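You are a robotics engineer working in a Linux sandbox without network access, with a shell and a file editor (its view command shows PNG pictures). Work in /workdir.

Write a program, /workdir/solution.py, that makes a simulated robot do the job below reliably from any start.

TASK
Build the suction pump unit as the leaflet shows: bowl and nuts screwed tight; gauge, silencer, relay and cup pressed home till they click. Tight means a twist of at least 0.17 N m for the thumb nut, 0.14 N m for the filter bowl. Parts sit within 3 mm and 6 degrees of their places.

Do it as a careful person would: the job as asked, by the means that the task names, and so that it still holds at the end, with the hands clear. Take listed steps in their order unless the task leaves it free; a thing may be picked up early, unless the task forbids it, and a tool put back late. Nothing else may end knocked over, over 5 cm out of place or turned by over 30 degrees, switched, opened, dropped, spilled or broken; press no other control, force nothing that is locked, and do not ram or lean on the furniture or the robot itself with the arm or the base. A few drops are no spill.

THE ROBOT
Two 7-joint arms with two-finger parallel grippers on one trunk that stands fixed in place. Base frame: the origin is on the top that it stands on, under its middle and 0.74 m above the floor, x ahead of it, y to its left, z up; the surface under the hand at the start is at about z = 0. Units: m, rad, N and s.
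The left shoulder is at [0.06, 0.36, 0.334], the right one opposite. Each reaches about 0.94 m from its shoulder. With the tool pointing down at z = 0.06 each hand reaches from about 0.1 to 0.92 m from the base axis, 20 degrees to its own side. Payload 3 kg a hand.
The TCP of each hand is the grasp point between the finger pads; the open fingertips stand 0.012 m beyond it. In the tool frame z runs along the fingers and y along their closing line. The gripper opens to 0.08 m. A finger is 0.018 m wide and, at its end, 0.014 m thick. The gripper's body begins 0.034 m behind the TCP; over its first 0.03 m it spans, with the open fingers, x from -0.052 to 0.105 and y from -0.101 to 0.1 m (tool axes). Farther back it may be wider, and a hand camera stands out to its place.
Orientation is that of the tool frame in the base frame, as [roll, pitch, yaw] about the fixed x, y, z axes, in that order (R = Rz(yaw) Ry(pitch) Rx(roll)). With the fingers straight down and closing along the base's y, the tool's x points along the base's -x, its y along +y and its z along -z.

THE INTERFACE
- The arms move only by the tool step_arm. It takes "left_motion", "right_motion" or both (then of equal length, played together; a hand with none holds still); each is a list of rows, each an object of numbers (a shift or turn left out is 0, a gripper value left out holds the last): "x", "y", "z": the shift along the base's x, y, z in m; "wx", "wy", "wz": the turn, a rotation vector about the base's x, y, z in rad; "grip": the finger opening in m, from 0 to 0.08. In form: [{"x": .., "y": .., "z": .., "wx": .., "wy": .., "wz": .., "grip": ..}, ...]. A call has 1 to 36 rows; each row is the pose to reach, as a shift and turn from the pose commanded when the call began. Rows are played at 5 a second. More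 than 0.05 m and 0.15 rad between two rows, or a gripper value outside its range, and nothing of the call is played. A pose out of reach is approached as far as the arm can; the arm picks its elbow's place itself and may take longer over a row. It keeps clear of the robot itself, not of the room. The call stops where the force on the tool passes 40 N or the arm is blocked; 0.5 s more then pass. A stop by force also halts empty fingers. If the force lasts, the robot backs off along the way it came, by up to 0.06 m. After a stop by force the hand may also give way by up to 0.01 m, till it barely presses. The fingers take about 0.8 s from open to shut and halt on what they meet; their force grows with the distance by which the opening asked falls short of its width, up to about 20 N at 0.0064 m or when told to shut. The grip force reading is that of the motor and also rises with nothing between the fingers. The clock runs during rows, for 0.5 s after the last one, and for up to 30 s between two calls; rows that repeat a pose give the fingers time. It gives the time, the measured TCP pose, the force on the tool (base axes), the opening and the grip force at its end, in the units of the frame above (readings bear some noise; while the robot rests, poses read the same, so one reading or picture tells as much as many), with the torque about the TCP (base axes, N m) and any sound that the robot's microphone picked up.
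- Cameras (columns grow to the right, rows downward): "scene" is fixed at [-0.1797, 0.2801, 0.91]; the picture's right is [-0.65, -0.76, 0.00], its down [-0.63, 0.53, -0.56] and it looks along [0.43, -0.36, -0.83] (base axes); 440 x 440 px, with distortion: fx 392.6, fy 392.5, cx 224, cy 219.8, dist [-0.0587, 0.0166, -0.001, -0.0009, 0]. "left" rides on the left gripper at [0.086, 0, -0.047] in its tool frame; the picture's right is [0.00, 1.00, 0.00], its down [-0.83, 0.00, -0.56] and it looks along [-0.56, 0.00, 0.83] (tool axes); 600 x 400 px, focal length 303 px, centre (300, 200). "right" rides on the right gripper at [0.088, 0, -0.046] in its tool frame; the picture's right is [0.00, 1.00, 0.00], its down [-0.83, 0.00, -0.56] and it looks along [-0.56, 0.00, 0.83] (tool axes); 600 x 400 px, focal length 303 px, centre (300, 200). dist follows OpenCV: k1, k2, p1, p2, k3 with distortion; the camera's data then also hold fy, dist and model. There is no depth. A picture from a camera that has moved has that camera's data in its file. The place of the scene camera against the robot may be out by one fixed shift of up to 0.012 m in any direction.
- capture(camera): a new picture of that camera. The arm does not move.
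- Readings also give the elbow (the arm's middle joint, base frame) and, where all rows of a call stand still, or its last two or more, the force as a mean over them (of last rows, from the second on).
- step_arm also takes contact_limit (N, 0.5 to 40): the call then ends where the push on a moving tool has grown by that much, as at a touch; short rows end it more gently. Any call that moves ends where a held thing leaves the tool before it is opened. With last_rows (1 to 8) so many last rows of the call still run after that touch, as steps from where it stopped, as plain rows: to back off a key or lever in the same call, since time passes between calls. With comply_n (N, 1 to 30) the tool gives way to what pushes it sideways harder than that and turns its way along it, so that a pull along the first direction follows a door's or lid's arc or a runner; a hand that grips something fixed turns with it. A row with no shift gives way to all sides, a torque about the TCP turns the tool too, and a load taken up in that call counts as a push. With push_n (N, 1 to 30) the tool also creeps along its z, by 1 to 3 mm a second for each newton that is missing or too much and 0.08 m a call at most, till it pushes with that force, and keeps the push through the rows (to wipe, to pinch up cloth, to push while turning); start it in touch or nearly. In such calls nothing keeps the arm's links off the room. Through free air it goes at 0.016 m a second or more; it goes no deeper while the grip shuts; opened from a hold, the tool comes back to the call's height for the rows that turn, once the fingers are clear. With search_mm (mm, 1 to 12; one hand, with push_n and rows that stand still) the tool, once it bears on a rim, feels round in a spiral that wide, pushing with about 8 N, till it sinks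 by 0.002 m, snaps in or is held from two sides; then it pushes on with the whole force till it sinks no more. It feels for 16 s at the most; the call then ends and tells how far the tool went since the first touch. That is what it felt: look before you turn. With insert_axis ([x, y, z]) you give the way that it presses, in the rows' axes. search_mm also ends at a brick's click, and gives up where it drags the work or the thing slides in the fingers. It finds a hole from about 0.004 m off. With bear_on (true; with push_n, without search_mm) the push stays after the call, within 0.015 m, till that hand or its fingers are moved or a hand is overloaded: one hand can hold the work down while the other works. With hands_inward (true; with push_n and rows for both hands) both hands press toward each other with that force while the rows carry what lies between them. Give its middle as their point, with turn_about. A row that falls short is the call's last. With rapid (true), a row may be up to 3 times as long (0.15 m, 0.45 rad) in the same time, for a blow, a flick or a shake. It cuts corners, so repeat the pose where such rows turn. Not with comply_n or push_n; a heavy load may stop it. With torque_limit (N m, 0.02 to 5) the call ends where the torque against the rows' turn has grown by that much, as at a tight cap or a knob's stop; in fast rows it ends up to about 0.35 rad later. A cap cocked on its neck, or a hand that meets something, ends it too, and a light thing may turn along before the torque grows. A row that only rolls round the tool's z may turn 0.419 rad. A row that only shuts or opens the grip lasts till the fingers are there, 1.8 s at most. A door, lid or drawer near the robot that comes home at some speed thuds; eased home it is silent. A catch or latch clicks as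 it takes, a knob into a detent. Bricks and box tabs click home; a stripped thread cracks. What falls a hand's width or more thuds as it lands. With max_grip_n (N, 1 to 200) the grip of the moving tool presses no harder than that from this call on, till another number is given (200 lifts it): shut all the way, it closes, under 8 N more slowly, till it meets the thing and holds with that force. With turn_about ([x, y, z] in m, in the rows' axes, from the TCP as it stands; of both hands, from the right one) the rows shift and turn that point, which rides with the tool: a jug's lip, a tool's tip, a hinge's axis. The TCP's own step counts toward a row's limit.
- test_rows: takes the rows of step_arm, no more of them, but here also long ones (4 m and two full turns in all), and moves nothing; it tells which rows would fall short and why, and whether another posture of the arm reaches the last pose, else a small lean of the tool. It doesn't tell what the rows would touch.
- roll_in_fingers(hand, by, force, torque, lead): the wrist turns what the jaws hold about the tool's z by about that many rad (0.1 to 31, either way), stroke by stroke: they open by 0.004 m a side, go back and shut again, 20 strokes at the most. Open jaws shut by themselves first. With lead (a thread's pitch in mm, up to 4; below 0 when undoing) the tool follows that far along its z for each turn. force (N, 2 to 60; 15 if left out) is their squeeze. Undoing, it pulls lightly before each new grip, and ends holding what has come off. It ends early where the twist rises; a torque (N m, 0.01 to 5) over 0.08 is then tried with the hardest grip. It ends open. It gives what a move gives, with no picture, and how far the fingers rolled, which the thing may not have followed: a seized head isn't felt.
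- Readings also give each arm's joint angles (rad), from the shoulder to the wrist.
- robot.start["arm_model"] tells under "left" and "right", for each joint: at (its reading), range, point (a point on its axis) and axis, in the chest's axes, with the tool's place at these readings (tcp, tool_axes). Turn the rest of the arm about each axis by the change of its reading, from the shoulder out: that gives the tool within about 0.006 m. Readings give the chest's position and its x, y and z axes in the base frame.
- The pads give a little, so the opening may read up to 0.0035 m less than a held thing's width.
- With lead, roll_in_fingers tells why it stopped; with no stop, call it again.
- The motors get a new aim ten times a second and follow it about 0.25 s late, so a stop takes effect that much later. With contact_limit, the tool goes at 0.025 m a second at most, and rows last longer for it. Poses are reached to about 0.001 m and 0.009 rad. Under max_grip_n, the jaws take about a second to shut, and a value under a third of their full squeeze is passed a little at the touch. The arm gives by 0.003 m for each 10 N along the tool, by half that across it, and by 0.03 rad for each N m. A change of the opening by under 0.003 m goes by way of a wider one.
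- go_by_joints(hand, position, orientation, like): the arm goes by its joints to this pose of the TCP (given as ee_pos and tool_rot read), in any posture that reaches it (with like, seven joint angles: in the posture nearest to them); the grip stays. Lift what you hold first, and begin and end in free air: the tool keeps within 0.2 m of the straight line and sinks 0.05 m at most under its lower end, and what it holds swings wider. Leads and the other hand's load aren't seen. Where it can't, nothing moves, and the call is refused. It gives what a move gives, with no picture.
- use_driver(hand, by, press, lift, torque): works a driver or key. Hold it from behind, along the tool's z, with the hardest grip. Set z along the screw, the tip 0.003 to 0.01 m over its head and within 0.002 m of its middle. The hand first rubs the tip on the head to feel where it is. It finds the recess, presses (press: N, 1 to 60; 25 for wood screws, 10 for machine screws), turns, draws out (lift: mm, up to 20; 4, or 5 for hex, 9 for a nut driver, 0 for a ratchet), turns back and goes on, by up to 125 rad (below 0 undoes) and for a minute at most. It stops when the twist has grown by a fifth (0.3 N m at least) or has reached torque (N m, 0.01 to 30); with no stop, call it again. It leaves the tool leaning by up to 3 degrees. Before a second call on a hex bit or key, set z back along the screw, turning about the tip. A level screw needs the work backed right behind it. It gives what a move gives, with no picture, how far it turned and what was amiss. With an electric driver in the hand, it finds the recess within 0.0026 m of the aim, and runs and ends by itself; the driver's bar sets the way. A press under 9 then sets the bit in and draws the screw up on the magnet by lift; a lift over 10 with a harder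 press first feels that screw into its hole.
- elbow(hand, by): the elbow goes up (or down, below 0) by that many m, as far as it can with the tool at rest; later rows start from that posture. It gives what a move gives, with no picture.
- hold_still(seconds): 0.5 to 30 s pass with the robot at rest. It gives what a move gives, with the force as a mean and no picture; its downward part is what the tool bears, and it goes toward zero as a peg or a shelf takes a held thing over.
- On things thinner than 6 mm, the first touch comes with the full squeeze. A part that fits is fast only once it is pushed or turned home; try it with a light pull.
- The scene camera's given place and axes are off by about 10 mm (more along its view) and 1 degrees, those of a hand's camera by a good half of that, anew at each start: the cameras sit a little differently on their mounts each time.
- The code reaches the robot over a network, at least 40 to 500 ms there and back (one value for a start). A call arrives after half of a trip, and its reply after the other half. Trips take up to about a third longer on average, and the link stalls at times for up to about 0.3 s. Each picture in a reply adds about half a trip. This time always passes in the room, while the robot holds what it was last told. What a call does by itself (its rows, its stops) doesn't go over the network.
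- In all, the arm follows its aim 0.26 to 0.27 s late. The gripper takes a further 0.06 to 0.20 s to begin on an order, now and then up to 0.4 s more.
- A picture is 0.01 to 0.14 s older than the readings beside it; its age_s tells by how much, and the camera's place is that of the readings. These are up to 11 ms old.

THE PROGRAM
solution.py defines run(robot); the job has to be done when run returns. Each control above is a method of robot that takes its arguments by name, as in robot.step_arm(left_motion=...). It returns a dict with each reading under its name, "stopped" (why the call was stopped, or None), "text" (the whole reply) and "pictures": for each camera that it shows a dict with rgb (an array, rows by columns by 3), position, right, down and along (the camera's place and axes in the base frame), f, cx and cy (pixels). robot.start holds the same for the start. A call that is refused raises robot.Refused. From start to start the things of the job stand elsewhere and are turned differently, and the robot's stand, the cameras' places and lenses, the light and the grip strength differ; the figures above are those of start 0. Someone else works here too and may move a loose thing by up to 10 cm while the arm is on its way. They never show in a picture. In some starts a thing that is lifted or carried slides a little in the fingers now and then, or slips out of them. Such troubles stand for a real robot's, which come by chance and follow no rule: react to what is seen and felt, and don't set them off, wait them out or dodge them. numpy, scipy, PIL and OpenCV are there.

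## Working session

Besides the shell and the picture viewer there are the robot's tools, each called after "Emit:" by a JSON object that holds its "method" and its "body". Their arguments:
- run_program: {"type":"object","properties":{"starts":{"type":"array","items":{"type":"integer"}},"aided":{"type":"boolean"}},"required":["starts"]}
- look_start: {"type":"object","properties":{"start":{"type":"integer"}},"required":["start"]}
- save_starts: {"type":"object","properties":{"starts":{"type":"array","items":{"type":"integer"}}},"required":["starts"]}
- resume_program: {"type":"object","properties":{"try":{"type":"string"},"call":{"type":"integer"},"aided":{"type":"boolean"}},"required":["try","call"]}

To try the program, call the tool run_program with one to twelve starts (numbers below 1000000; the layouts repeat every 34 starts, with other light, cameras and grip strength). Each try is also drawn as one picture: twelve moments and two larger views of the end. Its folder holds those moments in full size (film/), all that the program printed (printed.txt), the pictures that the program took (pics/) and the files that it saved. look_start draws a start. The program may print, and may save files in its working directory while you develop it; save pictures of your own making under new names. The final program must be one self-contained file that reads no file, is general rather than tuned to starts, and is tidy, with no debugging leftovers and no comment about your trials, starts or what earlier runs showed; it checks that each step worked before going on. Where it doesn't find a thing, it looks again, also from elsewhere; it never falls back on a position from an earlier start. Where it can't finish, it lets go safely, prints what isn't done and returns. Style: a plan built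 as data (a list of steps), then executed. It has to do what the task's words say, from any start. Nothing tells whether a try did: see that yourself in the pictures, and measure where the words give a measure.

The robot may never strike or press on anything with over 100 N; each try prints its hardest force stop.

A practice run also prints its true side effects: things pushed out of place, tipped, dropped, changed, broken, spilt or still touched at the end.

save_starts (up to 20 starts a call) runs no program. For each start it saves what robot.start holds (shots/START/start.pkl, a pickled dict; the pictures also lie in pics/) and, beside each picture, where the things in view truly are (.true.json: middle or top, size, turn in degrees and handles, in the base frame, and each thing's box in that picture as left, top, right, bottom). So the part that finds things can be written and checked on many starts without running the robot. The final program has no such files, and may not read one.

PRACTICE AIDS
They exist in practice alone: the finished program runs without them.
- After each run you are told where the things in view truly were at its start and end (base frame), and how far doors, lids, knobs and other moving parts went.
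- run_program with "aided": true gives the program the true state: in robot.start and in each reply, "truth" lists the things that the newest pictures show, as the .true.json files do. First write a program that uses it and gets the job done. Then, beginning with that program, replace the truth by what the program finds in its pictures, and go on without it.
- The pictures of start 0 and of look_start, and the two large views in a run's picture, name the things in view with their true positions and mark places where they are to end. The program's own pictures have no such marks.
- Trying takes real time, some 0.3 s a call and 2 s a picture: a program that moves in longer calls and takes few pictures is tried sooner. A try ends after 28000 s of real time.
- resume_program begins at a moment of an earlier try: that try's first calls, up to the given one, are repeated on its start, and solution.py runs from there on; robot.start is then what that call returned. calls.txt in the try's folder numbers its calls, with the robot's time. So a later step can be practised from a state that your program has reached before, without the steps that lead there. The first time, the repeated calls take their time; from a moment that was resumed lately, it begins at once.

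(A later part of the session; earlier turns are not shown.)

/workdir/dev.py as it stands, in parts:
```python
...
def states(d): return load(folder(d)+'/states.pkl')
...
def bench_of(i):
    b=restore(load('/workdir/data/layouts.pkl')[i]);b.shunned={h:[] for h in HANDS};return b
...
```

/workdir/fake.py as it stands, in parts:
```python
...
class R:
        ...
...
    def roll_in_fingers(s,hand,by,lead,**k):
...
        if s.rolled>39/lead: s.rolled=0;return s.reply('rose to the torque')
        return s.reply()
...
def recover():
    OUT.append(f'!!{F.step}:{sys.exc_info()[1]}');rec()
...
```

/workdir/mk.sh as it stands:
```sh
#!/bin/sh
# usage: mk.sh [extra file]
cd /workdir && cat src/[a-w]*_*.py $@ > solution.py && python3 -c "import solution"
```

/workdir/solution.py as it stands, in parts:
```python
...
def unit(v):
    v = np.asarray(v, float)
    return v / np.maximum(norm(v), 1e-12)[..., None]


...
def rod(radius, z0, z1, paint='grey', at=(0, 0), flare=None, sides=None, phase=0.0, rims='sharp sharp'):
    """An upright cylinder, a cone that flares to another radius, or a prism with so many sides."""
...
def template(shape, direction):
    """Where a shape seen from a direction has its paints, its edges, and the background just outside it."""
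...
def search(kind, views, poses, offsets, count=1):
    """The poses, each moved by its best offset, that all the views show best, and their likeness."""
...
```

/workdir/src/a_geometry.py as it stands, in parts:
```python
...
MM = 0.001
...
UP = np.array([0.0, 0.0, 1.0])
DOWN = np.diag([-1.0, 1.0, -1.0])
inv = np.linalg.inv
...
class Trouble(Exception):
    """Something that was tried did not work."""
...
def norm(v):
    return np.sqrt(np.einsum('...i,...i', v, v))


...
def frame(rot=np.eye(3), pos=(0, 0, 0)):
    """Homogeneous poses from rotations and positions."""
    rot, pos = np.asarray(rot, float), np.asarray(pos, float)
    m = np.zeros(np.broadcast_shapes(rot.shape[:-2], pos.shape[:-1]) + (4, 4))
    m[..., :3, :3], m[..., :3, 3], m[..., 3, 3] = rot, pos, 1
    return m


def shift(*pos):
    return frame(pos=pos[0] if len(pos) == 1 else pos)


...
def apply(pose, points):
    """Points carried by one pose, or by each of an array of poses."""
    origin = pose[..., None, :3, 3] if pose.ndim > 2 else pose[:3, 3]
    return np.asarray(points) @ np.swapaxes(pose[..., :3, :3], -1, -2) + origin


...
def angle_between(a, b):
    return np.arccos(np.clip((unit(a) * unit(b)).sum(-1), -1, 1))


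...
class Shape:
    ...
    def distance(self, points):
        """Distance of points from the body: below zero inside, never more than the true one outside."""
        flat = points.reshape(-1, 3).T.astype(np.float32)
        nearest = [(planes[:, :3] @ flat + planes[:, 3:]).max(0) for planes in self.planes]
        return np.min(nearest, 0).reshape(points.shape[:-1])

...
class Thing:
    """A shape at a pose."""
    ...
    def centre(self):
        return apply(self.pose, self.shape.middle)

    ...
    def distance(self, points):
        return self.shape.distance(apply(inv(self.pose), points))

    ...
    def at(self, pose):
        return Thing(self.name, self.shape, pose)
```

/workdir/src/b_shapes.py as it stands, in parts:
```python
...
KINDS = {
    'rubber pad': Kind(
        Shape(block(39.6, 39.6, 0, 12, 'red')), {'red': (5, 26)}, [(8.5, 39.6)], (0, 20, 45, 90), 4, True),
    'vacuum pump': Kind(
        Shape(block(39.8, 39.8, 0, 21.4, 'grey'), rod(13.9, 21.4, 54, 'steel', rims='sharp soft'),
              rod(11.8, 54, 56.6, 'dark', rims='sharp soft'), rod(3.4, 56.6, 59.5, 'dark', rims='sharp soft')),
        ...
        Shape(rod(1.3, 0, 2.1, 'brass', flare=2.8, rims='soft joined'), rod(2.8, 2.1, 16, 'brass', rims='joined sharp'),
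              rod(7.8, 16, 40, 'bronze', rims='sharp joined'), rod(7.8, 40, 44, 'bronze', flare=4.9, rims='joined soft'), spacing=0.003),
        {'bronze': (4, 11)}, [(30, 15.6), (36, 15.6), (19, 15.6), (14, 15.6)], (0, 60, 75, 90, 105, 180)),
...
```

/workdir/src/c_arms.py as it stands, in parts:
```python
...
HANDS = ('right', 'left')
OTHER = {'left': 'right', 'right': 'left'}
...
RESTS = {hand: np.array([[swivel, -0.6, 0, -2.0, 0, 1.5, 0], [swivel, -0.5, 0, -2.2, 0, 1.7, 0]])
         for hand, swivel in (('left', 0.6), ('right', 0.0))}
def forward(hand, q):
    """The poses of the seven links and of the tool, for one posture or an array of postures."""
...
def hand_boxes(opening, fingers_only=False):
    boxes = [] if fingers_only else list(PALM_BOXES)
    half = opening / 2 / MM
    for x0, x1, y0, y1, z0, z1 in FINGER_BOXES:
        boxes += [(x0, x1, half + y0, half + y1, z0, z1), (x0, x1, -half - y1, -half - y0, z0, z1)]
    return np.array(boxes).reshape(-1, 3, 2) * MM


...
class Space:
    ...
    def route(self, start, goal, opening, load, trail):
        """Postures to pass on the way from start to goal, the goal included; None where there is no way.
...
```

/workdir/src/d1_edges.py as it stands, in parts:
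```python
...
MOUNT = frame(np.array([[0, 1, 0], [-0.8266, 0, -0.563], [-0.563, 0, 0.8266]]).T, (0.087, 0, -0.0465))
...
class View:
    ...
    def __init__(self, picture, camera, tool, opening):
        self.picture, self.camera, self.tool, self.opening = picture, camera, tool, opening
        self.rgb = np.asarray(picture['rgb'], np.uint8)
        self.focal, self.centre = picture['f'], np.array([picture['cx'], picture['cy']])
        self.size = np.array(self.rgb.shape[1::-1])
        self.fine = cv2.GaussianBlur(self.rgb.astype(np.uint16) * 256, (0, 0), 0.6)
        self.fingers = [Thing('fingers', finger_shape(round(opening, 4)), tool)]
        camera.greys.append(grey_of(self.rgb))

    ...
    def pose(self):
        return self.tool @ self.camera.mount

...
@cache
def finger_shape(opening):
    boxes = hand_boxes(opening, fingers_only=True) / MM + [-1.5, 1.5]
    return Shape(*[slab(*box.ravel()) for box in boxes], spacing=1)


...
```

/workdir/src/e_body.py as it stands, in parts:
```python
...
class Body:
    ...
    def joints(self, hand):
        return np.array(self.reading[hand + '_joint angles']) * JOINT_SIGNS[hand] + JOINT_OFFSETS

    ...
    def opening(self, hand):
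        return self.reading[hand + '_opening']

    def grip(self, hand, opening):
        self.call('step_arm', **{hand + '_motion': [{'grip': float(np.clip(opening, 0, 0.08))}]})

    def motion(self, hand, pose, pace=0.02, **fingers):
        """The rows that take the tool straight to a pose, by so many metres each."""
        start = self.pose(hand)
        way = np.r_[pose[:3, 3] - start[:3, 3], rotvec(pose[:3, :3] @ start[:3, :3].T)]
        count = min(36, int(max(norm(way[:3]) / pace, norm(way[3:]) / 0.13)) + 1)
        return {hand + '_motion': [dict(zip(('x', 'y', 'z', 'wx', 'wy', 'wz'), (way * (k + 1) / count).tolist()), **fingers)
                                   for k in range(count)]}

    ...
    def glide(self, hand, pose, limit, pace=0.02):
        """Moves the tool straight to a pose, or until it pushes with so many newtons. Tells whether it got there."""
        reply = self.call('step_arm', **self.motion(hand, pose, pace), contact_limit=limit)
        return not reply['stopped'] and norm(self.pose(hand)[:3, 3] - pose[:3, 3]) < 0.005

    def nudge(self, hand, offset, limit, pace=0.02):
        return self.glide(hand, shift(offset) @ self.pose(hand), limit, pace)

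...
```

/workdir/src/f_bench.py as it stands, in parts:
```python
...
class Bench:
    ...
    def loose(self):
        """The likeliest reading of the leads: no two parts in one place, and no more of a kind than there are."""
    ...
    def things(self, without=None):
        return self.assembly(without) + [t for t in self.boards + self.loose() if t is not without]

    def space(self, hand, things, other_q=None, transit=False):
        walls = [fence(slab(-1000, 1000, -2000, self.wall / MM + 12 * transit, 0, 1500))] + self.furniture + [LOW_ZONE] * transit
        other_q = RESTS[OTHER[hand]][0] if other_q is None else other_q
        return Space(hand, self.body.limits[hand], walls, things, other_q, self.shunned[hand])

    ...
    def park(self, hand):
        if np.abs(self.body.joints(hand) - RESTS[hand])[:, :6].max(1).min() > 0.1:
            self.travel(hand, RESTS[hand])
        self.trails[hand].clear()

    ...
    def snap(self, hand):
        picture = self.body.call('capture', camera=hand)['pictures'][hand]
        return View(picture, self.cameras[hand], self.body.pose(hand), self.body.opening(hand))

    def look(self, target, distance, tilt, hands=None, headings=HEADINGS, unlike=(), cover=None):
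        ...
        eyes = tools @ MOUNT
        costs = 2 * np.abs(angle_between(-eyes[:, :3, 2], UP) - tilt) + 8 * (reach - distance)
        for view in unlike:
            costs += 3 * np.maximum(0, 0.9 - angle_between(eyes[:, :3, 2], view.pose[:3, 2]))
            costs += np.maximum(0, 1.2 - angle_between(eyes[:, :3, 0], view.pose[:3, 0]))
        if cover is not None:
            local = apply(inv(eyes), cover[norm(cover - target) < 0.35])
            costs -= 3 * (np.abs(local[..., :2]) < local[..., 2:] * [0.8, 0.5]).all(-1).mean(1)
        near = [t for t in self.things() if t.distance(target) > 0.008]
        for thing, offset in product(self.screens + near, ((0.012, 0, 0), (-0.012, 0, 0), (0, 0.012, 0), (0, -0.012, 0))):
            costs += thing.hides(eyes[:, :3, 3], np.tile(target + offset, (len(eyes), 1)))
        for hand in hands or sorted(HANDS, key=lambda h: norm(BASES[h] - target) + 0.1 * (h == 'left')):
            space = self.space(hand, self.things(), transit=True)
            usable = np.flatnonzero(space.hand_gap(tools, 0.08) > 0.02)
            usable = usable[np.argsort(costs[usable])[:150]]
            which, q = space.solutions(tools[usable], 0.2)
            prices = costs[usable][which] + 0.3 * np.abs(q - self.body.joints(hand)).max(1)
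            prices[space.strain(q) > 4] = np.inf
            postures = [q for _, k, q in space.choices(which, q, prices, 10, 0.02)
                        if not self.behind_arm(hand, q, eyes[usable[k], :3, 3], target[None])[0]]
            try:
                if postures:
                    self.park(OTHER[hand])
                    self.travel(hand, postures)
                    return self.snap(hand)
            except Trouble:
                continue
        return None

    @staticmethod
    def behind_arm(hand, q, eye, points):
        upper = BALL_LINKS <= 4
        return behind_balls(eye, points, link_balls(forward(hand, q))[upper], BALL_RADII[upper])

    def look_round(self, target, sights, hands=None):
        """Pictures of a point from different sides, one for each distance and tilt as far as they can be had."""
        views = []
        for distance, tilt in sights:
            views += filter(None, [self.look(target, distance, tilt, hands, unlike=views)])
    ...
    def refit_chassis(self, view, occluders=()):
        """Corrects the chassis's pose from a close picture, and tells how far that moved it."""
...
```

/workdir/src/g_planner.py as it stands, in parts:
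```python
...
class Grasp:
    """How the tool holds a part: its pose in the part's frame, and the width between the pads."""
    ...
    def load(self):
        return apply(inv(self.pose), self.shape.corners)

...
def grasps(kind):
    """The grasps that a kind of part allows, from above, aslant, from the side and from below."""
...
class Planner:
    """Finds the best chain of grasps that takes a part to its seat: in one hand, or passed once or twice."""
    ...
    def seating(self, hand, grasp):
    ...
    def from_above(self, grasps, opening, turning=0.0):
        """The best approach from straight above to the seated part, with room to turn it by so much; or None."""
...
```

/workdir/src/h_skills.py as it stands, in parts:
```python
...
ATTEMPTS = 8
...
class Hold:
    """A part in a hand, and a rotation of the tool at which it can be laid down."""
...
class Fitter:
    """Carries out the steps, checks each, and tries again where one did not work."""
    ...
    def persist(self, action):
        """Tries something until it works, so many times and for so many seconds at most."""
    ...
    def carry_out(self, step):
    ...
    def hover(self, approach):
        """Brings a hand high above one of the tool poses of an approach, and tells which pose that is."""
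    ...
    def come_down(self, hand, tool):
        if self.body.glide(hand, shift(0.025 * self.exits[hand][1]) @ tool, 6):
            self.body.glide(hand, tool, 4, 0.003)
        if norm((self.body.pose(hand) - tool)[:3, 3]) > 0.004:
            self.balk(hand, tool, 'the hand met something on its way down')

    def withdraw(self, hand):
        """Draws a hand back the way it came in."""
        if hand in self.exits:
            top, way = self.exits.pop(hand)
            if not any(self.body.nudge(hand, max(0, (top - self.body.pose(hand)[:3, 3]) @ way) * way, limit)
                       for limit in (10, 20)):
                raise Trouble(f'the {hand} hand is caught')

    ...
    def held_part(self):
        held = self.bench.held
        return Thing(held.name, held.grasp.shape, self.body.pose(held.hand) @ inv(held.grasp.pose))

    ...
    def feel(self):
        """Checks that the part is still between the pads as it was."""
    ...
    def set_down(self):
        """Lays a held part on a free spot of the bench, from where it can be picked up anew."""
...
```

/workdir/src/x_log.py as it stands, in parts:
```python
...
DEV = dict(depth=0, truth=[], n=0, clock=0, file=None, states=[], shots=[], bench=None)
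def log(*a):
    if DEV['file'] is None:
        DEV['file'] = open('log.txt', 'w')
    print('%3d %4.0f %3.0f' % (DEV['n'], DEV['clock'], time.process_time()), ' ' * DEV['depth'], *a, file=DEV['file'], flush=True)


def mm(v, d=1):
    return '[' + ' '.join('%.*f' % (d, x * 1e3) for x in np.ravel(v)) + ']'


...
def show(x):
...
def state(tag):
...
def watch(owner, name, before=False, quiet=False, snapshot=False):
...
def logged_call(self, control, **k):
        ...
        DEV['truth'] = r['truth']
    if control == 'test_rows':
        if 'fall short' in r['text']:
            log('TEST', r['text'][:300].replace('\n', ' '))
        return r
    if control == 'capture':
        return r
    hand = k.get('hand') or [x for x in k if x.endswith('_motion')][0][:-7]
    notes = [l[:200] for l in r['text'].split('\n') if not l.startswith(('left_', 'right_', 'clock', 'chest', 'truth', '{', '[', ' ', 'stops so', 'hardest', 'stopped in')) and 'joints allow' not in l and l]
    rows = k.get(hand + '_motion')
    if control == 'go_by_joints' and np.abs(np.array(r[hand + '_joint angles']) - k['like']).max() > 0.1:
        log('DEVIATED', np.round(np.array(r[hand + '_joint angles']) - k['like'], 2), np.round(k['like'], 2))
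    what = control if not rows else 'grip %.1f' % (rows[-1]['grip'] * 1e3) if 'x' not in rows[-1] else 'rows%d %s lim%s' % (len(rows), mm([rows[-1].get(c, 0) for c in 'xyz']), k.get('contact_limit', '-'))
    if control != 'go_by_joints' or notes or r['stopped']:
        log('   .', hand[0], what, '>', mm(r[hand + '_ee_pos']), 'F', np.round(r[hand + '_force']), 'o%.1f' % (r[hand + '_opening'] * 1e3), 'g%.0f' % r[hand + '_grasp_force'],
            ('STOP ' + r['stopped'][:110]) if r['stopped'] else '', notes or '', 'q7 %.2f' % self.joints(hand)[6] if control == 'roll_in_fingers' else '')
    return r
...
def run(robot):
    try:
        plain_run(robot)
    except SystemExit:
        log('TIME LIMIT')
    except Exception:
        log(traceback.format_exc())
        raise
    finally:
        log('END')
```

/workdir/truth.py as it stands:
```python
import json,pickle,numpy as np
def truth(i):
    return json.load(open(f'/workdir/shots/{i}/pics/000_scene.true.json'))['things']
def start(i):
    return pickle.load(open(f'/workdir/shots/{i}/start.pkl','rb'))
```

```bash
cd /workdir; for s in 69 72 95 77 78 81 100; do echo -n "$s: "; grep -m2 'grip 0.0' runs/023_start$s/log.txt | grep -o 'g[0-9][0-9]*' | tr '\n' ' '; grep -c 'rose to the torque' runs/023_start$s/log.txt; done; python3 - <<'E'
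import pickle
S=pickle.load(open('keep/023_start77/states.pkl','rb'))
for t in S[-1]['truth'][:30]:
    if 'nut' in t['name'] or 'bowl' in t['name']: print(t)
E
for s in 77 81; do echo == $s; grep -E 'roll_in|SITS|screwing' runs/023_start$s/log.txt | sed -E 's/ +/ /g; s/roll_in_fingers//; s/fingers rolled//; s/thumb //' | awk '/SITS|screwing/ || /STOP/ {print} ' | cut -c1-150 | head -40; done
```

```text
69: g40 g40 0
72: g36 g36 0
95: g41 g41 0
77: g34 g34 4
78: g32 g33 2
81: g27 g27 4
100: g42 g32 0
{'name': 'thumb nut', 'centre': [0.346, -0.162, 0.054], 'size': [0.024, 0.024, 0.013], 'yaw': 157.0, 'tilt': 0, 'foot_top_z': [0.048, 0.061]}
{'name': 'thumb nut', 'centre': [0.266, -0.257, 0.073], 'size': [0.024, 0.024, 0.013], 'yaw': 126.0, 'tilt': 0, 'foot_top_z': [0.067, 0.08]}
{'name': 'thumb nut', 'centre': [0.342, -0.062, 0.054], 'size': [0.024, 0.024, 0.013], 'yaw': 17.0, 'tilt': 0, 'foot_top_z': [0.048, 0.061]}
{'name': 'filter bowl', 'centre': [0.263, -0.19, 0.049], 'size': [0.036, 0.035, 0.048], 'yaw': 149.0, 'tilt': 0, 'foot_top_z': [0.025, 0.073]}
== 77
 85 173 19 SITS at 9.5 <rubber pad [345 -113 16] t0 y93 err[0.1 0.3 0.5]> <chassis [306 -165 41] t0 y-87 err[-0.3 0.2 -0.2]>
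113 234 24 SITS at 20.5 <vacuum pump [345 -114 50] t0 y-177 err[-1.3 -0.6 -0.8]> <chassis [305 -166 41] t0 y-87 err[-0.8 -0.6 -0.2]>
142 294 26 SITS at 43.1 <clamp plate [345 -113 46] t0 y93 err[0.2 0.1 0.6]> <chassis [306 -165 41] t0 y-87 err[-0.3 0.2 -0.2]>
202 414 33 SITS at 55.7 <nut [343 -62 62] t0 y-87 err[-0.1 0.7 2.2]> <chassis [306 -164 41] t0 y-87 err[0.2 0.7 -0.2]>
202 414 33 screwing = (l:g0/17.0/w23 t0 c1.3, 1.8)
254 710 34 . l  > [342.0 -62.6 65.2] F [0. 1. 0.] o36.4 g0 STOP the twist at the wrist rose to the torque asked for ['head pan, tilt: [-0.206, 1.075]'
256 713 34 SITS at 49.0 <nut [343 -62 55] t0 y-87 err[0.5 -0.2 1.5]> <chassis [306 -164 41] t0 y-87 err[0.6 -0.2 -0.2]>
285 769 36 SITS at 54.3 <nut [347 -162 61] t0 y-87 err[0.5 -0.2 0.8]> <chassis [306 -165 41] t0 y-87 err[0.5 -0.5 -0.2]>
285 769 36 screwing = (l:g0/17.0/w23 t0 c1.3, 1.8)
354 1158 37 SITS at 48.0 <nut [348 -162 55] t0 y-87 err[0.2 -0.1 0.5]> <chassis [306 -164 41] t0 y-87 err[0.2 -0.4 -0.2]>
354 1158 38 screwing = (l:g0/17.0/w23 t0 c1.8, 1.8)
360 1191 38 . l  > [347.8 -161.7 63.1] F [-0. -0. -1.] o36.6 g0 STOP the twist at the wrist rose to the torque asked for ['head pan, tilt: [-0.206, 1.
362 1194 38 SITS at 48.5 <nut [348 -162 55] t0 y-87 err[-0.2 -0.3 1.0]> <chassis [306 -165 41] t0 y-87 err[-0.1 -0.6 -0.2]>
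396 1272 45 SITS at 37.0 <valve coil [269 -258 52] t0 y33 err[1.2 -0.2 -0.0]> <chassis [306 -164 41] t0 y-87 err[0.4 -0.2 -0.2]>
554 1507 55 SITS at 33.5 <filter element [265 -191 48] t0 y-42 err[1.0 0.5 0.5]> <chassis [306 -164 41] t0 y-87 err[-0.4 -0.3 -0.2]>
581 1559 57 SITS at 72.9 <nut [268 -259 79] t0 y-87 err[-0.6 -0.6 0.4]> <chassis [305 -165 41] t0 y-87 err[-0.6 -0.5 -0.2]>
581 1559 57 screwing = (l:g0/17.0/w23 t0 c0.7, 2.7)
628 1859 58 SITS at 67.1 <nut [268 -258 74] t0 y-87 err[-0.4 -0.4 0.6]> <chassis [305 -164 41] t0 y-87 err[0.1 -0.5 -0.2]>
628 1859 58 screwing = (l:g0/17.0/w23 t0 c0.7, 2.7)
634 1885 58 . l  > [267.3 -258.0 85.4] F [ 0. -0. -0.] o36.7 g0 STOP the twist at the wrist rose to the torque asked for ['head pan, tilt: [-0.206, 1.
636 1888 59 SITS at 67.8 <nut [268 -258 74] t0 y-87 err[0.5 -0.1 1.3]> <chassis [305 -164 41] t0 y-87 err[0.1 -0.2 -0.2]>
683 1979 63 SITS at 32.3 <filter bowl [263 -189 56] t0 y-73 err[0.1 1.1 1.1]> <chassis [304 -163 41] t0 y-88 err[0.1 0.7 -0.2]>
683 1979 64 screwing = (l:g0/35.0/w35 t0 c0.1, 2.7)
701 2089 64 . l  > [263.1 -190.1 60.6] F [0. 0. 0.] o54.5 g0 STOP the twist at the wrist rose to the torque asked for ['head pan, tilt: [-0.206, 1.075
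703 2093 64 SITS at 25.4 <filter bowl [263 -189 49] t0 y-73 err[0.3 0.8 0.2]> <chassis [304 -164 41] t0 y-88 err[0.4 0.4 -0.2]>
== 81
 87 180 18 SITS at 8.9 <rubber pad [352 -119 15] t0 y90 err[-0.3 0.6 -0.1]> <chassis [310 -169 41] t0 y-90 err[-0.3 0.6 -0.2]>
116 233 22 SITS at 21.4 <vacuum pump [351 -120 51] t0 y180 err[-0.6 0.7 0.1]> <chassis [309 -170 41] t0 y-90 err[-0.6 -0.3 -0.2]>
140 285 23 SITS at 43.8 <clamp plate [352 -120 46] t0 y-90 err[-0.0 -0.9 1.3]> <chassis [310 -170 41] t0 y-90 err[0.0 0.0 -0.2]>
190 363 26 SITS at 54.3 <nut [352 -70 61] t0 y-30 err[0.6 -0.2 0.8]> <chassis [310 -170 41] t0 y-90 err[0.1 -0.4 -0.2]>
190 363 26 screwing = (l:g0/17.0/w23 t0 c1.5, 1.8)
238 627 26 . l  > [351.7 -69.8 65.1] F [0. 0. 1.] o35.6 g0 STOP the twist at the wrist rose to the torque asked for [': 0.559', 'strokes: 2', 'stopped
240 630 26 SITS at 48.2 <nut [351 -70 55] t0 y-30 err[-0.5 -1.2 0.7]> <chassis [310 -170 41] t0 y-90 err[-0.3 -0.3 -0.2]>
270 682 29 SITS at 54.2 <nut [352 -170 61] t0 y90 err[-0.2 0.3 0.7]> <chassis [310 -170 41] t0 y-90 err[-0.2 0.3 -0.2]>
270 682 29 screwing = (l:g0/17.0/w23 t0 c1.5, 1.8)
342 1106 30 SITS at 48.0 <nut [353 -169 54] t0 y90 err[0.7 -0.1 0.5]> <chassis [311 -169 41] t0 y-90 err[0.7 -0.2 -0.2]>
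342 1106 30 screwing = (l:g0/17.0/w23 t0 c1.9, 1.8)
353 1164 30 . l  > [353.0 -169.8 64.4] F [-1. 0. -1.] o37.3 g0 STOP the twist at the wrist rose to the torque asked for [': 0.908', 'strokes: 2', 'sto
355 1167 30 SITS at 48.2 <nut [353 -169 55] t0 y90 err[-0.2 -0.1 0.7]> <chassis [311 -169 41] t0 y-90 err[-0.2 -0.2 -0.2]>
401 1256 33 SITS at 37.4 <valve coil [269 -261 52] t0 y-90 err[-0.3 -0.3 0.4]> <chassis [310 -169 41] t0 y-90 err[-0.6 -0.2 -0.2]>
448 1335 36 SITS at 34.4 <filter element [269 -194 49] t0 y-60 err[-0.2 0.5 1.4]> <chassis [311 -169 41] t0 y-90 err[-0.2 -0.5 -0.2]>
497 1423 40 SITS at 74.4 <nut [269 -261 81] t0 y-30 err[0.4 -0.2 1.9]> <chassis [311 -169 41] t0 y-90 err[0.1 -0.1 -0.2]>
497 1423 40 screwing = (l:g0/17.0/w23 t0 c0.8, 2.7)
545 1744 41 SITS at 66.9 <nut [267 -261 73] t0 y-30 err[0.0 -0.3 0.4]> <chassis [310 -170 41] t0 y-90 err[-0.4 -0.6 -0.3]>
545 1744 42 screwing = (l:g0/17.0/w23 t0 c0.8, 2.7)
551 1776 42 . l  > [266.6 -261.7 83.7] F [ 0. 0. -0.] o35.5 g0 STOP the twist at the wrist rose to the torque asked for [': 1.745', 'strokes: 4', 'sto
553 1778 42 SITS at 67.0 <nut [267 -261 74] t0 y-30 err[-0.2 -0.2 0.5]> <chassis [309 -170 41] t0 y-90 err[-0.6 -0.5 -0.2]>
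597 1874 49 SITS at 32.0 <filter bowl [267 -193 56] t0 y-106 err[-0.0 0.9 0.8]> <chassis [309 -170 41] t0 y-91 err[0.3 -0.7 -0.2]>
597 1874 50 screwing = (l:g0/35.0/w35 t0 c0.1, 2.7)
618 1993 50 . l  > [266.5 -193.7 60.0] F [ 0. 0. -1.] o53.5 g0 STOP the twist at the wrist rose to the torque asked for [': 1.902', 'strokes: 3', 'sto
620 1997 50 SITS at 25.8 <filter bowl [266 -193 50] t0 y-106 err[-0.5 1.2 0.6]> <chassis [309 -169 41] t0 y-91 err[-0.2 -0.4 -0.2]>
```

```bash
cd /workdir
python3 - <<'E'
import re
p='src/b_shapes.py'; s=open(p).read()
s=s.replace("rod(7.8, 16, 40, 'bronze', rims='sharp joined')","rod(7.8, 16, 40, 'bronze', rims='sharp soft')")
open(p,'w').write(s)
p='src/x_log.py'; s=open(p).read()
s=s.replace("'stops so', 'hardest',","'stops so', 'head pan', 'hardest',").replace("        log(traceback.format_exc())\n        raise\n","        log(traceback.format_exc())\n        print('CRASH')\n")
open(p,'w').write(s)
E
./mk.sh && cat > t61.py <<'E'
from solution import *
import itertools
dirs={tuple(np.rint(unit(v)*7)) for v in np.random.default_rng(0).normal(size=(6000,3))}
print(len(dirs))
for n,k in KINDS.items():
    bad=[];few=[]
    for d in dirs:
        try:
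            p,r,l=template(k.shape,d)
        except Exception as e: bad.append(d)
    print(n,len(bad),bad[:3])
E
python3 t61.py; cat dev.py | head -150
```

```text
799
rubber pad 0 []
vacuum pump 0 []
clamp plate 0 []
thumb nut 0 []
valve coil 0 []
filter element 0 []
filter bowl 0 []
vacuum gauge 0 []
bronze silencer 0 []
relay 0 []
suction cup 0 []
import os
os.environ["OMP_NUM_THREADS"]=os.environ["OPENBLAS_NUM_THREADS"]="1"
import numpy as np,cv2,glob,json,os,pickle,sys,time,re
np.set_printoptions(precision=3,suppress=True,linewidth=200)
for f in sorted(glob.glob('/workdir/src/[a-w]*_*.py')): exec(compile(open(f).read(),f,'exec'))
from viz import load,grid
import truth as TR
def draw(view,things,S=2,occ=True,crop=None,gain=1.3,col=(0,255,0),flip=True):
    im=cv2.resize(cv2.convertScaleAbs(view.rgb[...,::-1],alpha=gain),None,fx=S,fy=S,interpolation=cv2.INTER_CUBIC)
    for t in things:
        p=outline(view,t,[o for o in things if o is not t] if occ else (),pitch=4/S)[0]
        for u,v in np.floor(view.project(apply(t.pose,p))*S).astype(int): im[v,u]=col
    if crop is not None:
        u,v=np.clip((view.project(crop[0])*S).astype(int),0,view.size*S);r=int(crop[1])
        im=cv2.copyMakeBorder(im,r,r,r,r,0)[v:v+2*r,u:u+2*r]
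    return im[::-1,::-1].copy() if flip else im
def dimfit(build,par,items,reaches,free,prior=2.0,verbose=True):
    """items: list of [Thing, views, dof mask, occluders]"""
    keys=list(free)
    for reach in reaches:
        sh=Shape(*build(par),spacing=1);dsh=[]
        for k in keys:
            e=.01;s=Shape(*build({**par,k:par[k]+e}),spacing=1)
            if len(s.tail)!=len(sh.tail): e=-.01;s=Shape(*build({**par,k:par[k]+e}),spacing=1)
            dsh.append(((s.tail-sh.tail)/e,(s.head-sh.head)/e))
        N=len(keys)+6*len(items);H=np.zeros((N,N));g=np.zeros(N);E=[]
        for i,(t,vs,mask,occ) in enumerate(items):
            t.shape=sh
            for v in vs:
                m=Match(v,t,reach,occ,2);e=m.edges
                if len(e)<10: continue
                X,sl,miss,w=m.equations(t.pose)
                J=np.zeros((len(X),N));f=(norm(m.points-sh.tail[e])/norm(sh.head-sh.tail)[e])[:,None]
                for j,(a,b) in enumerate(dsh): J[:,j]=(((a[e]*(1-f)+b[e]*f)@t.pose[:3,:3].T)*sl).sum(1)
                o=len(keys)+6*i;J[:,o:o+6]=np.c_[sl,np.cross(X-t.centre,sl)]*mask
                H+=J.T@(J*w[:,None]);g+=J.T@(w*miss);E.append(np.sqrt((w*miss**2).sum()/(w.sum()+1e-9)))
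        x=np.linalg.solve(H+np.diag(np.r_[np.full(len(keys),1/prior**2),np.tile([1e4]*3+[5]*3,len(items))]),g)
        for j,k in enumerate(keys): par[k]+=x[j]
        for i,(t,*_) in enumerate(items): t.pose=nudged(t.pose,x[len(keys)+6*i:][:6],t.centre)
    if verbose: print('rms',np.round(np.mean(E),2),{k:round(float(par[k]),2) for k in keys})
    return par
def tpose(t): return frame(turn(2,np.radians(t['yaw'])),np.array(t['centre'])-[0,0,t['size'][2]/2])
def folder(d): return f'/workdir/keep/{d}' if os.path.exists(f'/workdir/keep/{d}') else f'/workdir/runs/{d}'
def states(d): return load(folder(d)+'/states.pkl')
def stateat(S,n,tag=''): return [s for s in S if s['n']<=n and s['tag'].startswith(tag)][-1]
START0=TR.start(0)
def restore(s):
    class R: start=dict(s['reading'],arm_model=START0['arm_model'],pictures=START0['pictures'])
    b=Bench(Body(R),[x.part for x in PLAN]);b.wall=s['wall']
    F=dict(s['furniture'])
    if 'stand' in F:
        st,pn=Thing('stand',LEAFLET_STAND,F['stand']),Thing('panel',PANEL,F['panel'])
        b.furniture=[st,pn,fence(slab(s['back']/MM,1200,-1400,900,0,1500))];b.screens+=[st,pn]
    if s['chassis'] is not None: b.chassis=Thing('chassis',CHASSIS,s['chassis'])
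    b.boards=[Thing('board',LARGE_BOARD if big else SMALL_BOARD,p) for big,p in s['boards']]
    b.fitted=[Thing(n,KINDS[n].shape,p.copy()) for n,p in s['fitted']]
    b.leads={Thing(n,KINDS[n].shape,p):sc for n,p,sc in s['leads']}
    if s['held']: h,n,p,w=s['held'][:4];b.held=Hold(h,n,Grasp(KINDS[n].shape,p,w))
    for h,(c,g) in s['cameras'].items(): b.cameras[h].mount,b.cameras[h].greys=c,list(g)
    b.shunned=s['shunned'];return b
def callviews(d,b,want=None):
    """views by call number"""
    F=sorted([f for f in glob.glob(folder(d)+'/pics/*.png') if not os.path.basename(f).startswith('000')],key=lambda f:int(os.path.basename(f).split('_')[0]))
    V={}
    for s,f in zip(load(folder(d)+'/shots.pkl'),F):
        if want is None or s['n'] in want:
            p=json.load(open(f[:-4]+'.json'));p['rgb']=cv2.imread(f)[...,::-1].copy()
            v=V[s['n']]=View(p,b.cameras[s['hand']],s['tool'],s['opening']);v.number=s['n'];v.truth=s['truth']
    return V
def true(truth,name,near):
    T=[t for t in truth if t['name']=={'chassis':'pump chassis'}.get(name,name) and 'centre' in t];return min(T,key=lambda t:norm(t['centre']-near)) if T else None
def exam(i):
    """layout i (0..33): folder"""
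    return os.path.basename(glob.glob(f'/workdir/keep/0[12][890]_start{i+34}')[0])
def bench_of(i):
    b=restore(load('/workdir/data/layouts.pkl')[i]);b.shunned={h:[] for h in HANDS};return b
def desc(m):
    g=m.grasp;s='%d/%.0f'%(round(np.degrees(g.slant)),g.pose[2,3]*1e3)
    if isinstance(m,Meeting): return f'pass>{s}({m.cost:.1f})'
    return f"{m.hand[0].upper()}{s} t{np.degrees(angle_between(m.tools[0][:3,2],-UP)):.0f}({m.cost:.1f})"
```

```bash
cd /workdir; cp -r src src_old3; python3 - <<'E'
p='src/f_bench.py'; s=open(p).read()
s=s.replace("""        near = [t for t in self.things() if t.distance(target) > 0.008]
""","""        near = [t for t in self.things() if t.distance(target) > 0.008] + self.holder()
""")
s=s.replace("""            space = self.space(hand, self.things(), transit=True)
            usable =""","""            space = self.space(hand, self.things(), self.body.joints(OTHER[hand]) if self.held else None, transit=True)
            usable =""")
s=s.replace("""                if postures:
                    self.park(OTHER[hand])
""","""                if postures:
                    self.held or self.park(OTHER[hand])
""")
s=s.replace("""    @staticmethod
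    def behind_arm""","""    def holder(self):
        \"\"\"The hand that holds a part, if one does, as a thing that hides others.\"\"\"
        hands = [self.held.hand] if self.held else []
        return [Thing('hand', hand_shape(round(self.body.opening(hand), 4)), self.body.pose(hand)) for hand in hands]

    def both_views(self, target):
        \"\"\"Pictures of the held part: by its hand's camera and, if it can get there, by the other one from aslant.\"\"\"
        hand = self.held.hand
        heading = np.arctan2(*self.body.pose(hand)[1::-1, 1])
        side = self.look(target, 0.21, 1.0, [OTHER[hand]], heading + np.radians([35, -35, 55, -55, 125, -125, 145, -145]))
        self.park(OTHER[hand])
        return [self.snap(hand)] + [side] * bool(side)

    @staticmethod
    def behind_arm""")
open(p,'w').write(s)
p='src/d1_edges.py'; s=open(p).read()
s=s.replace("Thing('fingers', finger_shape(round(opening, 4)), tool)","Thing('fingers', hand_shape(round(opening, 4), True), tool)")
s=s.replace("""def finger_shape(opening):
    boxes = hand_boxes(opening, fingers_only=True) / MM + [-1.5, 1.5]
""","""def hand_shape(opening, fingers_only=False):
    boxes = hand_boxes(opening, fingers_only) / MM + [-1.5, 1.5]
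""")
open(p,'w').write(s)
E
cat > src/x_exp7.py <<'E'


# ================================================================ experiment: insertion and screwing techniques
RNG = np.random.default_rng(int(time.time()) % 1000)


def true_of(name, near):
    name = {'chassis': 'pump chassis'}.get(name, name)
    T = [t for t in DEV['truth'] if t['name'] == name and 'centre' in t]
    return min(T, key=lambda t: norm(np.array(t['centre']) - near)) if T else None


def exp_update(self, views):
    b = self.bench
    state('views %s' % [v.number for v in views])
    part = self.held_part()
    t = true_of(part.name, part.centre)
    if t and norm(t['centre'] - part.centre) > 0.002:
        log('TRUTH says moved', show(part))
        b.held.grasp = Grasp(part.shape, inv(shift(t['centre'] - part.centre) @ part.pose) @ self.body.pose(b.held.hand), b.held.grasp.width)
    t = true_of('chassis', b.chassis.centre)
    if t and norm((t['centre'] - b.chassis.centre)[:2]) > 0.0011:
        b.refit_chassis(views[0], [self.held_part()] + b.holder())
        log('chassis', show(b.chassis))


def spiral(radius, count, turns, dz=0.0):
    k = np.arange(1, count + 1) / count
    return [dict(x=float(radius * t * np.cos(2 * np.pi * turns * t)), y=float(radius * t * np.sin(2 * np.pi * turns * t)), z=dz) for t in k]


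def technique(self, hand, name):
    call = lambda rows, **k: self.body.call('step_arm', **{hand + '_motion': rows}, **k)
    down = dict(insert_axis=[0, 0, -1])
    if name == 'search8':
        return call([dict(x=0.0)] * 3, push_n=8, search_mm=3, **down)
    if name == 'search4':
        return call([dict(x=0.0)] * 3, push_n=4, search_mm=2, **down)
    if name == 'push3':
        return call([dict(x=0.0)] * 2 + spiral(0.0025, 32, 3.5), push_n=3, **down)
    if name == 'push3c':
        return call([dict(x=0.0)] * 2 + spiral(0.0025, 32, 3.5), push_n=3, comply_n=4, **down)
    if name == 'push3l':
        return call([dict(x=0.0)] * 2 + spiral(0.0025, 32, 3.5), push_n=3, contact_limit=7, **down)
    if name == 'preload':
        return call([dict(x=0.0, z=-0.0013)] + spiral(0.0025, 32, 3.5, -0.0013), contact_limit=8)


TECHS = ['search8', 'push3', 'push3c', 'preload', 'push3l', 'search4']


def exp_insert(self, step, approach):
    bench, body, hand = self.bench, self.body, approach.hand
    tool = self.hover(approach)
    seat = inv(bench.chassis.pose) @ tool @ inv(approach.grasp.pose)
    depth, overshoot = step.entry * MM - seat[2, 3], 0.003 * (seat[2, 3] < (step.rest + 1) * MM)
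    self.feel()
    exp_update(self, bench.both_views(self.held_part().centre))
    first_time = step.part not in DEV.setdefault('tried', set())
    DEV['tried'].add(step.part)
    count = {'thumb nut': 9, 'filter element': 4, 'clamp plate': 2, 'valve coil': 2, 'filter bowl': 2}.get(step.part, 0) * first_time
    order = list(RNG.permutation(TECHS)) * 2
    trials = [(order[k], RNG.uniform(0.001, 0.0022) + 0.0008 * (step.part != 'thumb nut')) for k in range(count)]
    trials += [(t, 0) for t in RNG.permutation(['push3', 'push3c', 'search8', 'preload'])] * 2
    height = lambda: (self.held_part().pose[2, 3] - seat[2, 3]) / MM
    for k, (name, radius) in enumerate(trials):
        a = RNG.uniform(0, 7)
        nominal = bench.chassis.pose @ seat
        above = shift(radius * np.cos(a), radius * np.sin(a), depth + 0.004) @ nominal @ bench.held.grasp.pose
        body.glide(hand, above, 5)
        body.glide(hand, shift(0, 0, -0.004 - depth - overshoot) @ above, 4, 0.0015)
        off = lambda: mm((self.held_part().pose - nominal)[:2, 3])
        t0, text = DEV['clock'], 'touch %.1f %s' % (height(), off())
        if not body.clicks and height() > min(2.5, depth / 2 / MM):
            try:
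                r = technique(self, hand, name)
                text += ' > %s %.0fs %.1f %s F%s %s' % (name, DEV['clock'] - t0, height(), off(), np.round(r[hand + '_force']), str(r['stopped'])[17:70] if r['stopped'] else '')
            except Trouble as e:
                text += ' > %s refused %s' % (name, str(e)[:150])
            if not body.clicks:
                body.nudge(hand, (-height() * MM - overshoot) * UP, 5, 0.0015)
            text += ' > end %.1f' % height()
        seated = body.clicks or height() < min(2.5, depth / 2 / MM)
        log('TRIAL', step.part, 'depth %.1f r%.1f' % (depth / MM, radius / MM), text, 'OK' if seated else 'FAIL', 'click' * body.clicks)
        if seated and k >= count:
            break
        body.nudge(hand, max(0.003, above[2, 3] + 0.006 - body.pose(hand)[2, 3]) * UP, 12, 0.004)
        self.feel()
        exp_update(self, [bench.snap(hand)])
    else:
        self.withdraw(hand)
        self.set_down()
        raise Trouble(f'the {step.part} would not go on')
    if step.finish == 'press':
        for limit in (6, 10, 15, 22):
            if not body.clicks:
                body.nudge(hand, -0.006 * UP, limit, 0.001)
                log('PRESS', step.part, limit, 'z %.1f' % (self.held_part().pose[2, 3] / MM), 'click' * body.clicks)
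    bench.snap(hand)
    log('SEATED', show(self.held_part()), true_of(step.part, self.held_part().centre))
    body.grip(hand, approach.opening)
    self.placed, bench.held = Thing(step.part, approach.grasp.shape, seat), None
    bench.fitted.append(self.placed)
    self.withdraw(hand)
    exp_measure(self, step, hand)
    return True


def exp_measure(self, step, hand, tight=False):
    bench, placed = self.bench, self.placed
    site = placed.at(bench.chassis.pose @ placed.pose)
    views = [bench.snap(hand)]
    views += filter(None, [bench.look(site.centre, 0.17, 0.85, unlike=views)])
    state('placed %s' % [v.number for v in views])
    t = true_of(step.part, site.centre)
    log('PLACED', show(site), t)
    c = true_of('chassis', bench.chassis.centre)
    if c and norm((c['centre'] - bench.chassis.centre)[:2]) > 0.0011:
        bench.refit_chassis(views[-1])
    if not t or norm((t['centre'] - site.centre)[:2]) > 0.004 or abs(t['centre'][2] - site.centre[2]) > 0.012:
        bench.fitted.remove(placed)
        bench.leads[site], self.placed = 1.0, None
        raise Trouble('not placed')
    placed.pose[2, 3] += t['centre'][2] - site.centre[2]


def exp_screw(self, step):
    bench, body = self.bench, self.body
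    shape, width = self.placed.shape, KINDS[step.part].holds[0][1] * MM
    grasp = Grasp(shape, frame(DOWN, (0.0138 if step.pitch == 1 else 0.034) * UP), width)
    planner = Planner(bench, self.placed, bench.chassis.pose @ step.seat(step.home))
    for stroke in (2.5, 1.65, 0.82):
        if approach := planner.from_above([grasp], width + 0.007, stroke):
            break
    else:
        raise Trouble('no room to screw')
    hand, tool = approach.hand, self.hover(approach)
    self.come_down(hand, tool)
    log('SCREW', hand, stroke)

    def look():
        bench.snap(hand)
        t = true_of(step.part, tool[:3, 3])
        c = true_of('chassis', tool[:3, 3])
        return (t['yaw'], t['centre'][2], c and c['centre'][:2], c and c['yaw']) if t else (0, 0, 0, 0)

    before, idle, n = look(), 0, int(round(stroke / 0.415))
    squeezes = list(RNG.permutation([0.002, 0.003, 0.0045]))
    for k in range(int(60 / stroke)):
        squeeze = squeezes[k % 3]
        body.call('step_arm', **body.motion(hand, tool))
        axis = body.pose(hand)[:3, 2]
        roll = lambda a, **g: dict(zip(('wx', 'wy', 'wz'), (a * axis).tolist()), **g)
        forth = [roll(stroke * (j + 1) / n) for j in range(n)]
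        rows = [roll(0, grip=width - squeeze)] + forth + [roll(stroke), roll(stroke, grip=width + 0.007)] + forth[-2::-1] + [roll(0)]
        t0 = DEV['clock']
        r = body.call('step_arm', **{hand + '_motion': rows}, torque_limit=0.12)
        t1, q = DEV['clock'], r[hand + '_wrist_torque']
        if r['stopped']:
            body.grip(hand, width + 0.007)
        after = look()
        turned = (before[0] - after[0]) % 360
        log('STROKE', k, 'sq %.1f' % (squeeze / MM), '%.1fs' % (t1 - t0), 'turned', turned, 'of', round(np.degrees(stroke)), after[1:], q, str(r['stopped'])[:90], r.get('heard'))
        before = after
        idle += bool(r['stopped']) or (min(turned, 360 - turned) < 12 and k > 3)
        if idle >= 2:
            break
    for torque in (step.torque - 0.04, step.torque, step.torque):
        body.call('step_arm', **body.motion(hand, tool, grip=width + 0.007))
        t0 = DEV['clock']
        r = body.call('roll_in_fingers', hand=hand, by=min(stroke, 1.0), force=15, torque=torque, lead=step.pitch)
        t1, after = DEV['clock'], look()
        log('TIGHTEN', '%.2f' % torque, '%.1fs' % (t1 - t0), 'turned', (before[0] - after[0]) % 360, after[1:], r.get('fingers rolled'), r.get('strokes'), r['stopped'], r.get('heard'))
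        before = after
    body.call('step_arm', **body.motion(hand, tool, grip=width + 0.007))
    self.withdraw(hand)
    exp_measure(self, step, hand, True)


def exp_press(self, step):
    if not self.body.clicks:
        plain_press(self, step)


plain_press = Fitter.press
Fitter.insert, Fitter.screw, Fitter.press, Fitter.measure = exp_insert, exp_screw, exp_press, exp_measure
for name in ('insert', 'screw'):
    watch(Fitter, name, before=True)
PLAN = [PLAN[k] for k in (0, 1, 2, 3, 6, 8, 9, 10, 11, 12)]
DEV['limit'], ATTEMPTS = 1750, 3


def plain_run(robot):
    fitter = Fitter(robot, [s.part for s in PLAN] + ['thumb nut'] * 2 + ['valve coil'])
    fitter.persist(fitter.bench.survey)
    order = PLAN if RNG.uniform() < 0.5 else PLAN[6:] + PLAN[:6]
    for step in order:
        try:
            fitter.carry_out(step)
        except Trouble as e:
            log('GAVE UP', step.part, e)
            fitter.set_down()
E
sed -i 's/RNG = np.random.default_rng(int(time.time()) % 1000)/RNG = np.random.default_rng()/' src/x_exp7.py
./mk.sh src/x_log.py src/x_exp7.py; cat fake.py | head -120
```

```text
"""kinematic dry run: python3 fake.py layout [v]"""
from dev import *
import traceback
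i=int(sys.argv[1]);VERB=len(sys.argv)>2;B0=bench_of(i);OUT=[]
class R:
    class Refused(Exception): pass
    def __init__(s):
        s.q={h:RESTS[h][0].copy() for h in HANDS};s.o={h:.08 for h in HANDS};s.w={h:0 for h in HANDS};s.t=0;s.n=0;s.rolled=0;s.heard=None
        s.start=dict(s.reply(),arm_model=START0['arm_model'],pictures=START0['pictures'])
    def reply(s,stopped=None):
        r=dict(clock=s.t,stopped=stopped,text='',heard=s.heard);s.heard=None;s.n+=1
        for h in HANDS:
            P=forward(h,s.q[h])[7];r.update({h+'_ee_pos':P[:3,3],h+'_tool_rot':euler(P),h+'_opening':s.o[h],h+'_joint angles':(s.q[h]-JOINT_OFFSETS)*JOINT_SIGNS[h]})
        return r
    def test_rows(s,**k): return dict(text='')
    def step_arm(s,contact_limit=None,**k):
        (key,rows),=k.items();h=key[:-7];P=forward(h,s.q[h])[7];prev=np.zeros(6)
        if 'x' in rows[0]:
            W=np.array([[r[c] for c in ('x','y','z','wx','wy','wz')] for r in rows]);assert norm(W[0,:3])<=.05 and norm(W[0,3:])<=.15 and len(W)<=36,W[0]
            W2=np.outer(np.linspace(0,1,3*len(W)+1)[1:],W[-1]);q=follow(h,s.q[h],frame(rotmat(W2[:,3:])@P[:3,:3],P[:3,3]+W2[:,:3]));jump=np.abs(q[-1]-s.q[h]).max();jump>.9 and norm(W[-1,3:])<.3 and OUT.append('JUMP(%s %.1f)'%(F.step,jump));L=B0.body.limits[h]
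            room=np.minimum(q-L[0],L[1]-q).min()
            if not room>0.01: OUT.append('LIMIT(%s %.2f)'%(F.step,room));VERB and print(s.q[h],W[-1],q)
            if np.isfinite(q).all(): s.q[h]=q[-1]
            s.t+=max(.2*len(W),norm(W[-1,:3])/.025 if contact_limit else 0)+.8
            if contact_limit==14 and i%2: s.heard='snap'
        if 'grip' in rows[-1]: s.o[h]=rows[-1]['grip'] or s.w[h];s.t+=1.5
        return s.reply()
    def go_by_joints(s,hand,like,**k):
        q=np.array(like)*JOINT_SIGNS[hand]+JOINT_OFFSETS;s.t+=1.2+1.38*np.abs(q-s.q[hand]).max();s.q[hand]=q;s.q0=None;return s.reply()
    def roll_in_fingers(s,hand,by,lead,**k):
        s.q0=s.q[hand] if s.q0 is None else s.q0;s.q[hand]=s.q0+by*np.eye(7)[6];s.rolled+=by-.15;s.t+=5.5+1.3*by
        if s.rolled>39/lead: s.rolled=0;return s.reply('rose to the torque')
        return s.reply()
class V:
    def __init__(s,P): s.pose=P@MOUNT;s.eye=s.pose[:3,3]
r=R();F=Fitter(r,[s.part for s in PLAN]);b=F.bench
for k in ('wall','furniture','screens','chassis','boards','leads'): setattr(b,k,getattr(B0,k))
b.snap=lambda h:V(b.body.pose(h));b.refit_chassis=lambda *a:0;F.regard=lambda v:0
def examine(lead):
    vs=b.look_round(lead.centre,[(0.16,0.58)]*2)
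    if len(vs)<2: OUT.append(f'VIEWS{len(vs)}({lead.name})')
    lev=.008*any(x.distance(lead.centre*[1,1,0]+.004*UP)<0 for x in b.boards)
    if any(norm(lead.centre-p)<.002 for p in F.staged): lead.pose=shift(0,0,lev-lead.bottom)@lead.pose
    return [lead]
b.examine=examine
import dev
dev.fit=lambda t,*a,**k:t;dev.merit=lambda *a:1
def measure(step,hand,tight=False): F.placed.pose[2,3]=(step.home if tight or step.finish=='press' else step.rest)*MM
F.measure=measure
co=F.close_on
def close_on(hand,part,tool,width=None): r.w[hand]=(width or r.o[hand]-.01)-.001;return co(hand,part,tool,width)
F.close_on=close_on
rec=F.recover
def recover():
    OUT.append(f'!!{F.step}:{sys.exc_info()[1]}');rec()
F.recover=recover
mr=F.make_room
def make_room(*a): OUT.append(f'room{F.step}');mr(*a)
F.make_room=make_room
rt=Space.route;N=[0,0,0]
def route(s,*a):
    t=time.time();w=rt(s,*a);N[0]+=1;N[1]+=w is None;N[2]+=time.time()-t;return w
Space.route=route
if VERB:
    pb,ps=Planner.best,Planner.snatching
    def best(s,held=None):
        M=pb(s,held);print(F.step,'best',s.part.name,np.round(s.part.centre*1e3),'t%.0f'%np.degrees(angle_between(s.part.axis,UP)),M and list(map(desc,M)),OUT[-1:]);return M
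    def sn(s):
        a=ps(s);print(F.step,'snatch',s.part.name,np.round(s.part.centre*1e3),a and (a.hand,round(a.cost,1)));return a
    Planner.best,Planner.snatching=best,sn
    print('wall',b.wall,'chassis',b.chassis.centre)
    K=int(sys.argv[2]);ATT=2;dev.ATTEMPTS=2
    for s in PLAN[:K]:
        b.forget([t for t in b.loose() if t.name==s.part][0]);b.fitted.append(Thing(s.part,KINDS[s.part].shape,s.seat(s.home)))
T=time.time()
try:
    for F.step,s in list(enumerate(PLAN))[slice(K,K+1) if VERB else slice(None)]: F.carry_out(s)
    b.park('left');b.park('right')
except Trouble as e: OUT.append('FAILED')
except Exception: OUT.append(traceback.format_exc()[-600:])
print(i,'cpu%.0f sim%.0f calls%d routes%d/%d(%.0fs)'%(time.time()-T,r.t,r.n,*N),*OUT[:12])
```

```bash
cd /workdir; python3 - <<'E'
p='src/x_exp7.py'; s=open(p).read()
s=s.replace("""        except Trouble as e:
            log('GAVE UP', step.part, e)
            fitter.set_down()""","""        except Exception as e:
            log('GAVE UP', step.part, e if isinstance(e, Trouble) else traceback.format_exc()[-700:])
            fitter.recover()
            fitter.set_down()""")
open(p,'w').write(s)
E
./mk.sh src/x_log.py src/x_exp7.py; cat > t62.py <<'E'
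from dev import *
# availability of the side view at each site, for several layouts
for i in map(int,sys.argv[1:]):
    b=bench_of(i);out=[]
    for st in PLAN[::2]:
        for h in HANDS:
            kind=KINDS[st.part];g=[g for g in grasps(kind) if g.slant<.1][0]
            part=[t for t in b.loose() if t.name==st.part][0]
            a=Planner(b,part,b.chassis.pose@st.seat(st.rest)).seating(h,g)
            if not a: out.append('.');continue
            q={h:a.hovers[0],OTHER[h]:RESTS[OTHER[h]][0]}
            b.body.joints=lambda h:q[h];b.body.pose=lambda h:forward(h,q[h])[7];b.body.opening=lambda h:g.width
            b.held=Hold(h,st.part,g,DOWN);c=apply(b.body.pose(h)@inv(g.pose),kind.shape.middle)
            got=[]
            def travel(hand,P,load=None):
                sp=b.space(hand,b.things(),q[OTHER[hand]],transit=True)
                for p in P[:5]:
                    if sp.route(q[hand],p,.08,None,[]): got.append(p);return
                raise Trouble('x')
            b.travel=travel;b.park=lambda h:None;b.snap=lambda h:1
            t=time.time();v=b.both_views(c)
            if got:
                E=forward(OTHER[h],got[0])[7]@MOUNT;d=E[:3,3]-c;l=d@b.body.pose(h)[:3,:3]
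                out.append('%s%.0f/%.0f/%.0f'%(h[0],norm(d)*100,np.degrees(angle_between(d,UP)),np.degrees(np.arctan2(l[1],l[0]))))
            else: out.append(h[0]+'NO')
            b.held=None
    print(i,*out)
E
time (python3 t62.py 2 4 8 9 & python3 t62.py 13 18 27 26; wait)
```

```text
2 . . r26/60/-159 l33/57/145 r33/57/-145 l26/60/159 . l33/48/-148 r26/60/159 l26/60/-159 r26/60/159 l26/60/-159 r33/48/-32 l33/57/35
4 . . r26/60/159 l26/60/139 r26/60/-159 l33/57/145 . l33/57/145 r26/60/159 l26/60/-159 r26/60/159 l26/60/-159 r33/57/-35 l33/60/21
8 . . r33/57/-145 l26/60/139 r26/86/37 l26/72/145 r26/86/-33 l33/57/145 . l33/60/131 r26/86/37 l26/60/-159 r33/60/-111 l33/60/21
9 . . r26/60/-159 l26/60/139 r26/60/-159 l33/60/159 r33/57/35 l33/60/-159 . l26/60/-159 r26/60/159 l26/60/-159 r33/57/-145 l33/60/21
13 . . r26/60/-159 l26/60/139 r33/57/125 l33/60/159 r33/57/-35 l26/60/-159 r26/60/-159 l26/60/-159 r26/60/159 l26/60/-159 r33/57/-125 l33/60/21
18 . . r26/60/-159 l26/60/139 r26/60/-159 l33/60/159 r33/73/62 l33/60/-159 r33/57/-145 l26/60/-159 . l26/60/-159 r33/57/-125 l33/60/21
27 . . r26/60/-159 l26/60/139 r26/60/-159 l26/72/145 r33/60/111 l33/60/-159 r33/60/-21 l26/60/-159 r26/60/159 l26/60/-159 r33/57/-125 l33/48/32
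26 . . r33/60/-131 l26/60/-159 . l33/60/21 r33/73/28 l33/60/131 r26/73/-48 l33/60/21 r33/73/-28 l26/60/-159 . .
real	0m8.602s
user	0m14.689s
sys	0m0.184s
```

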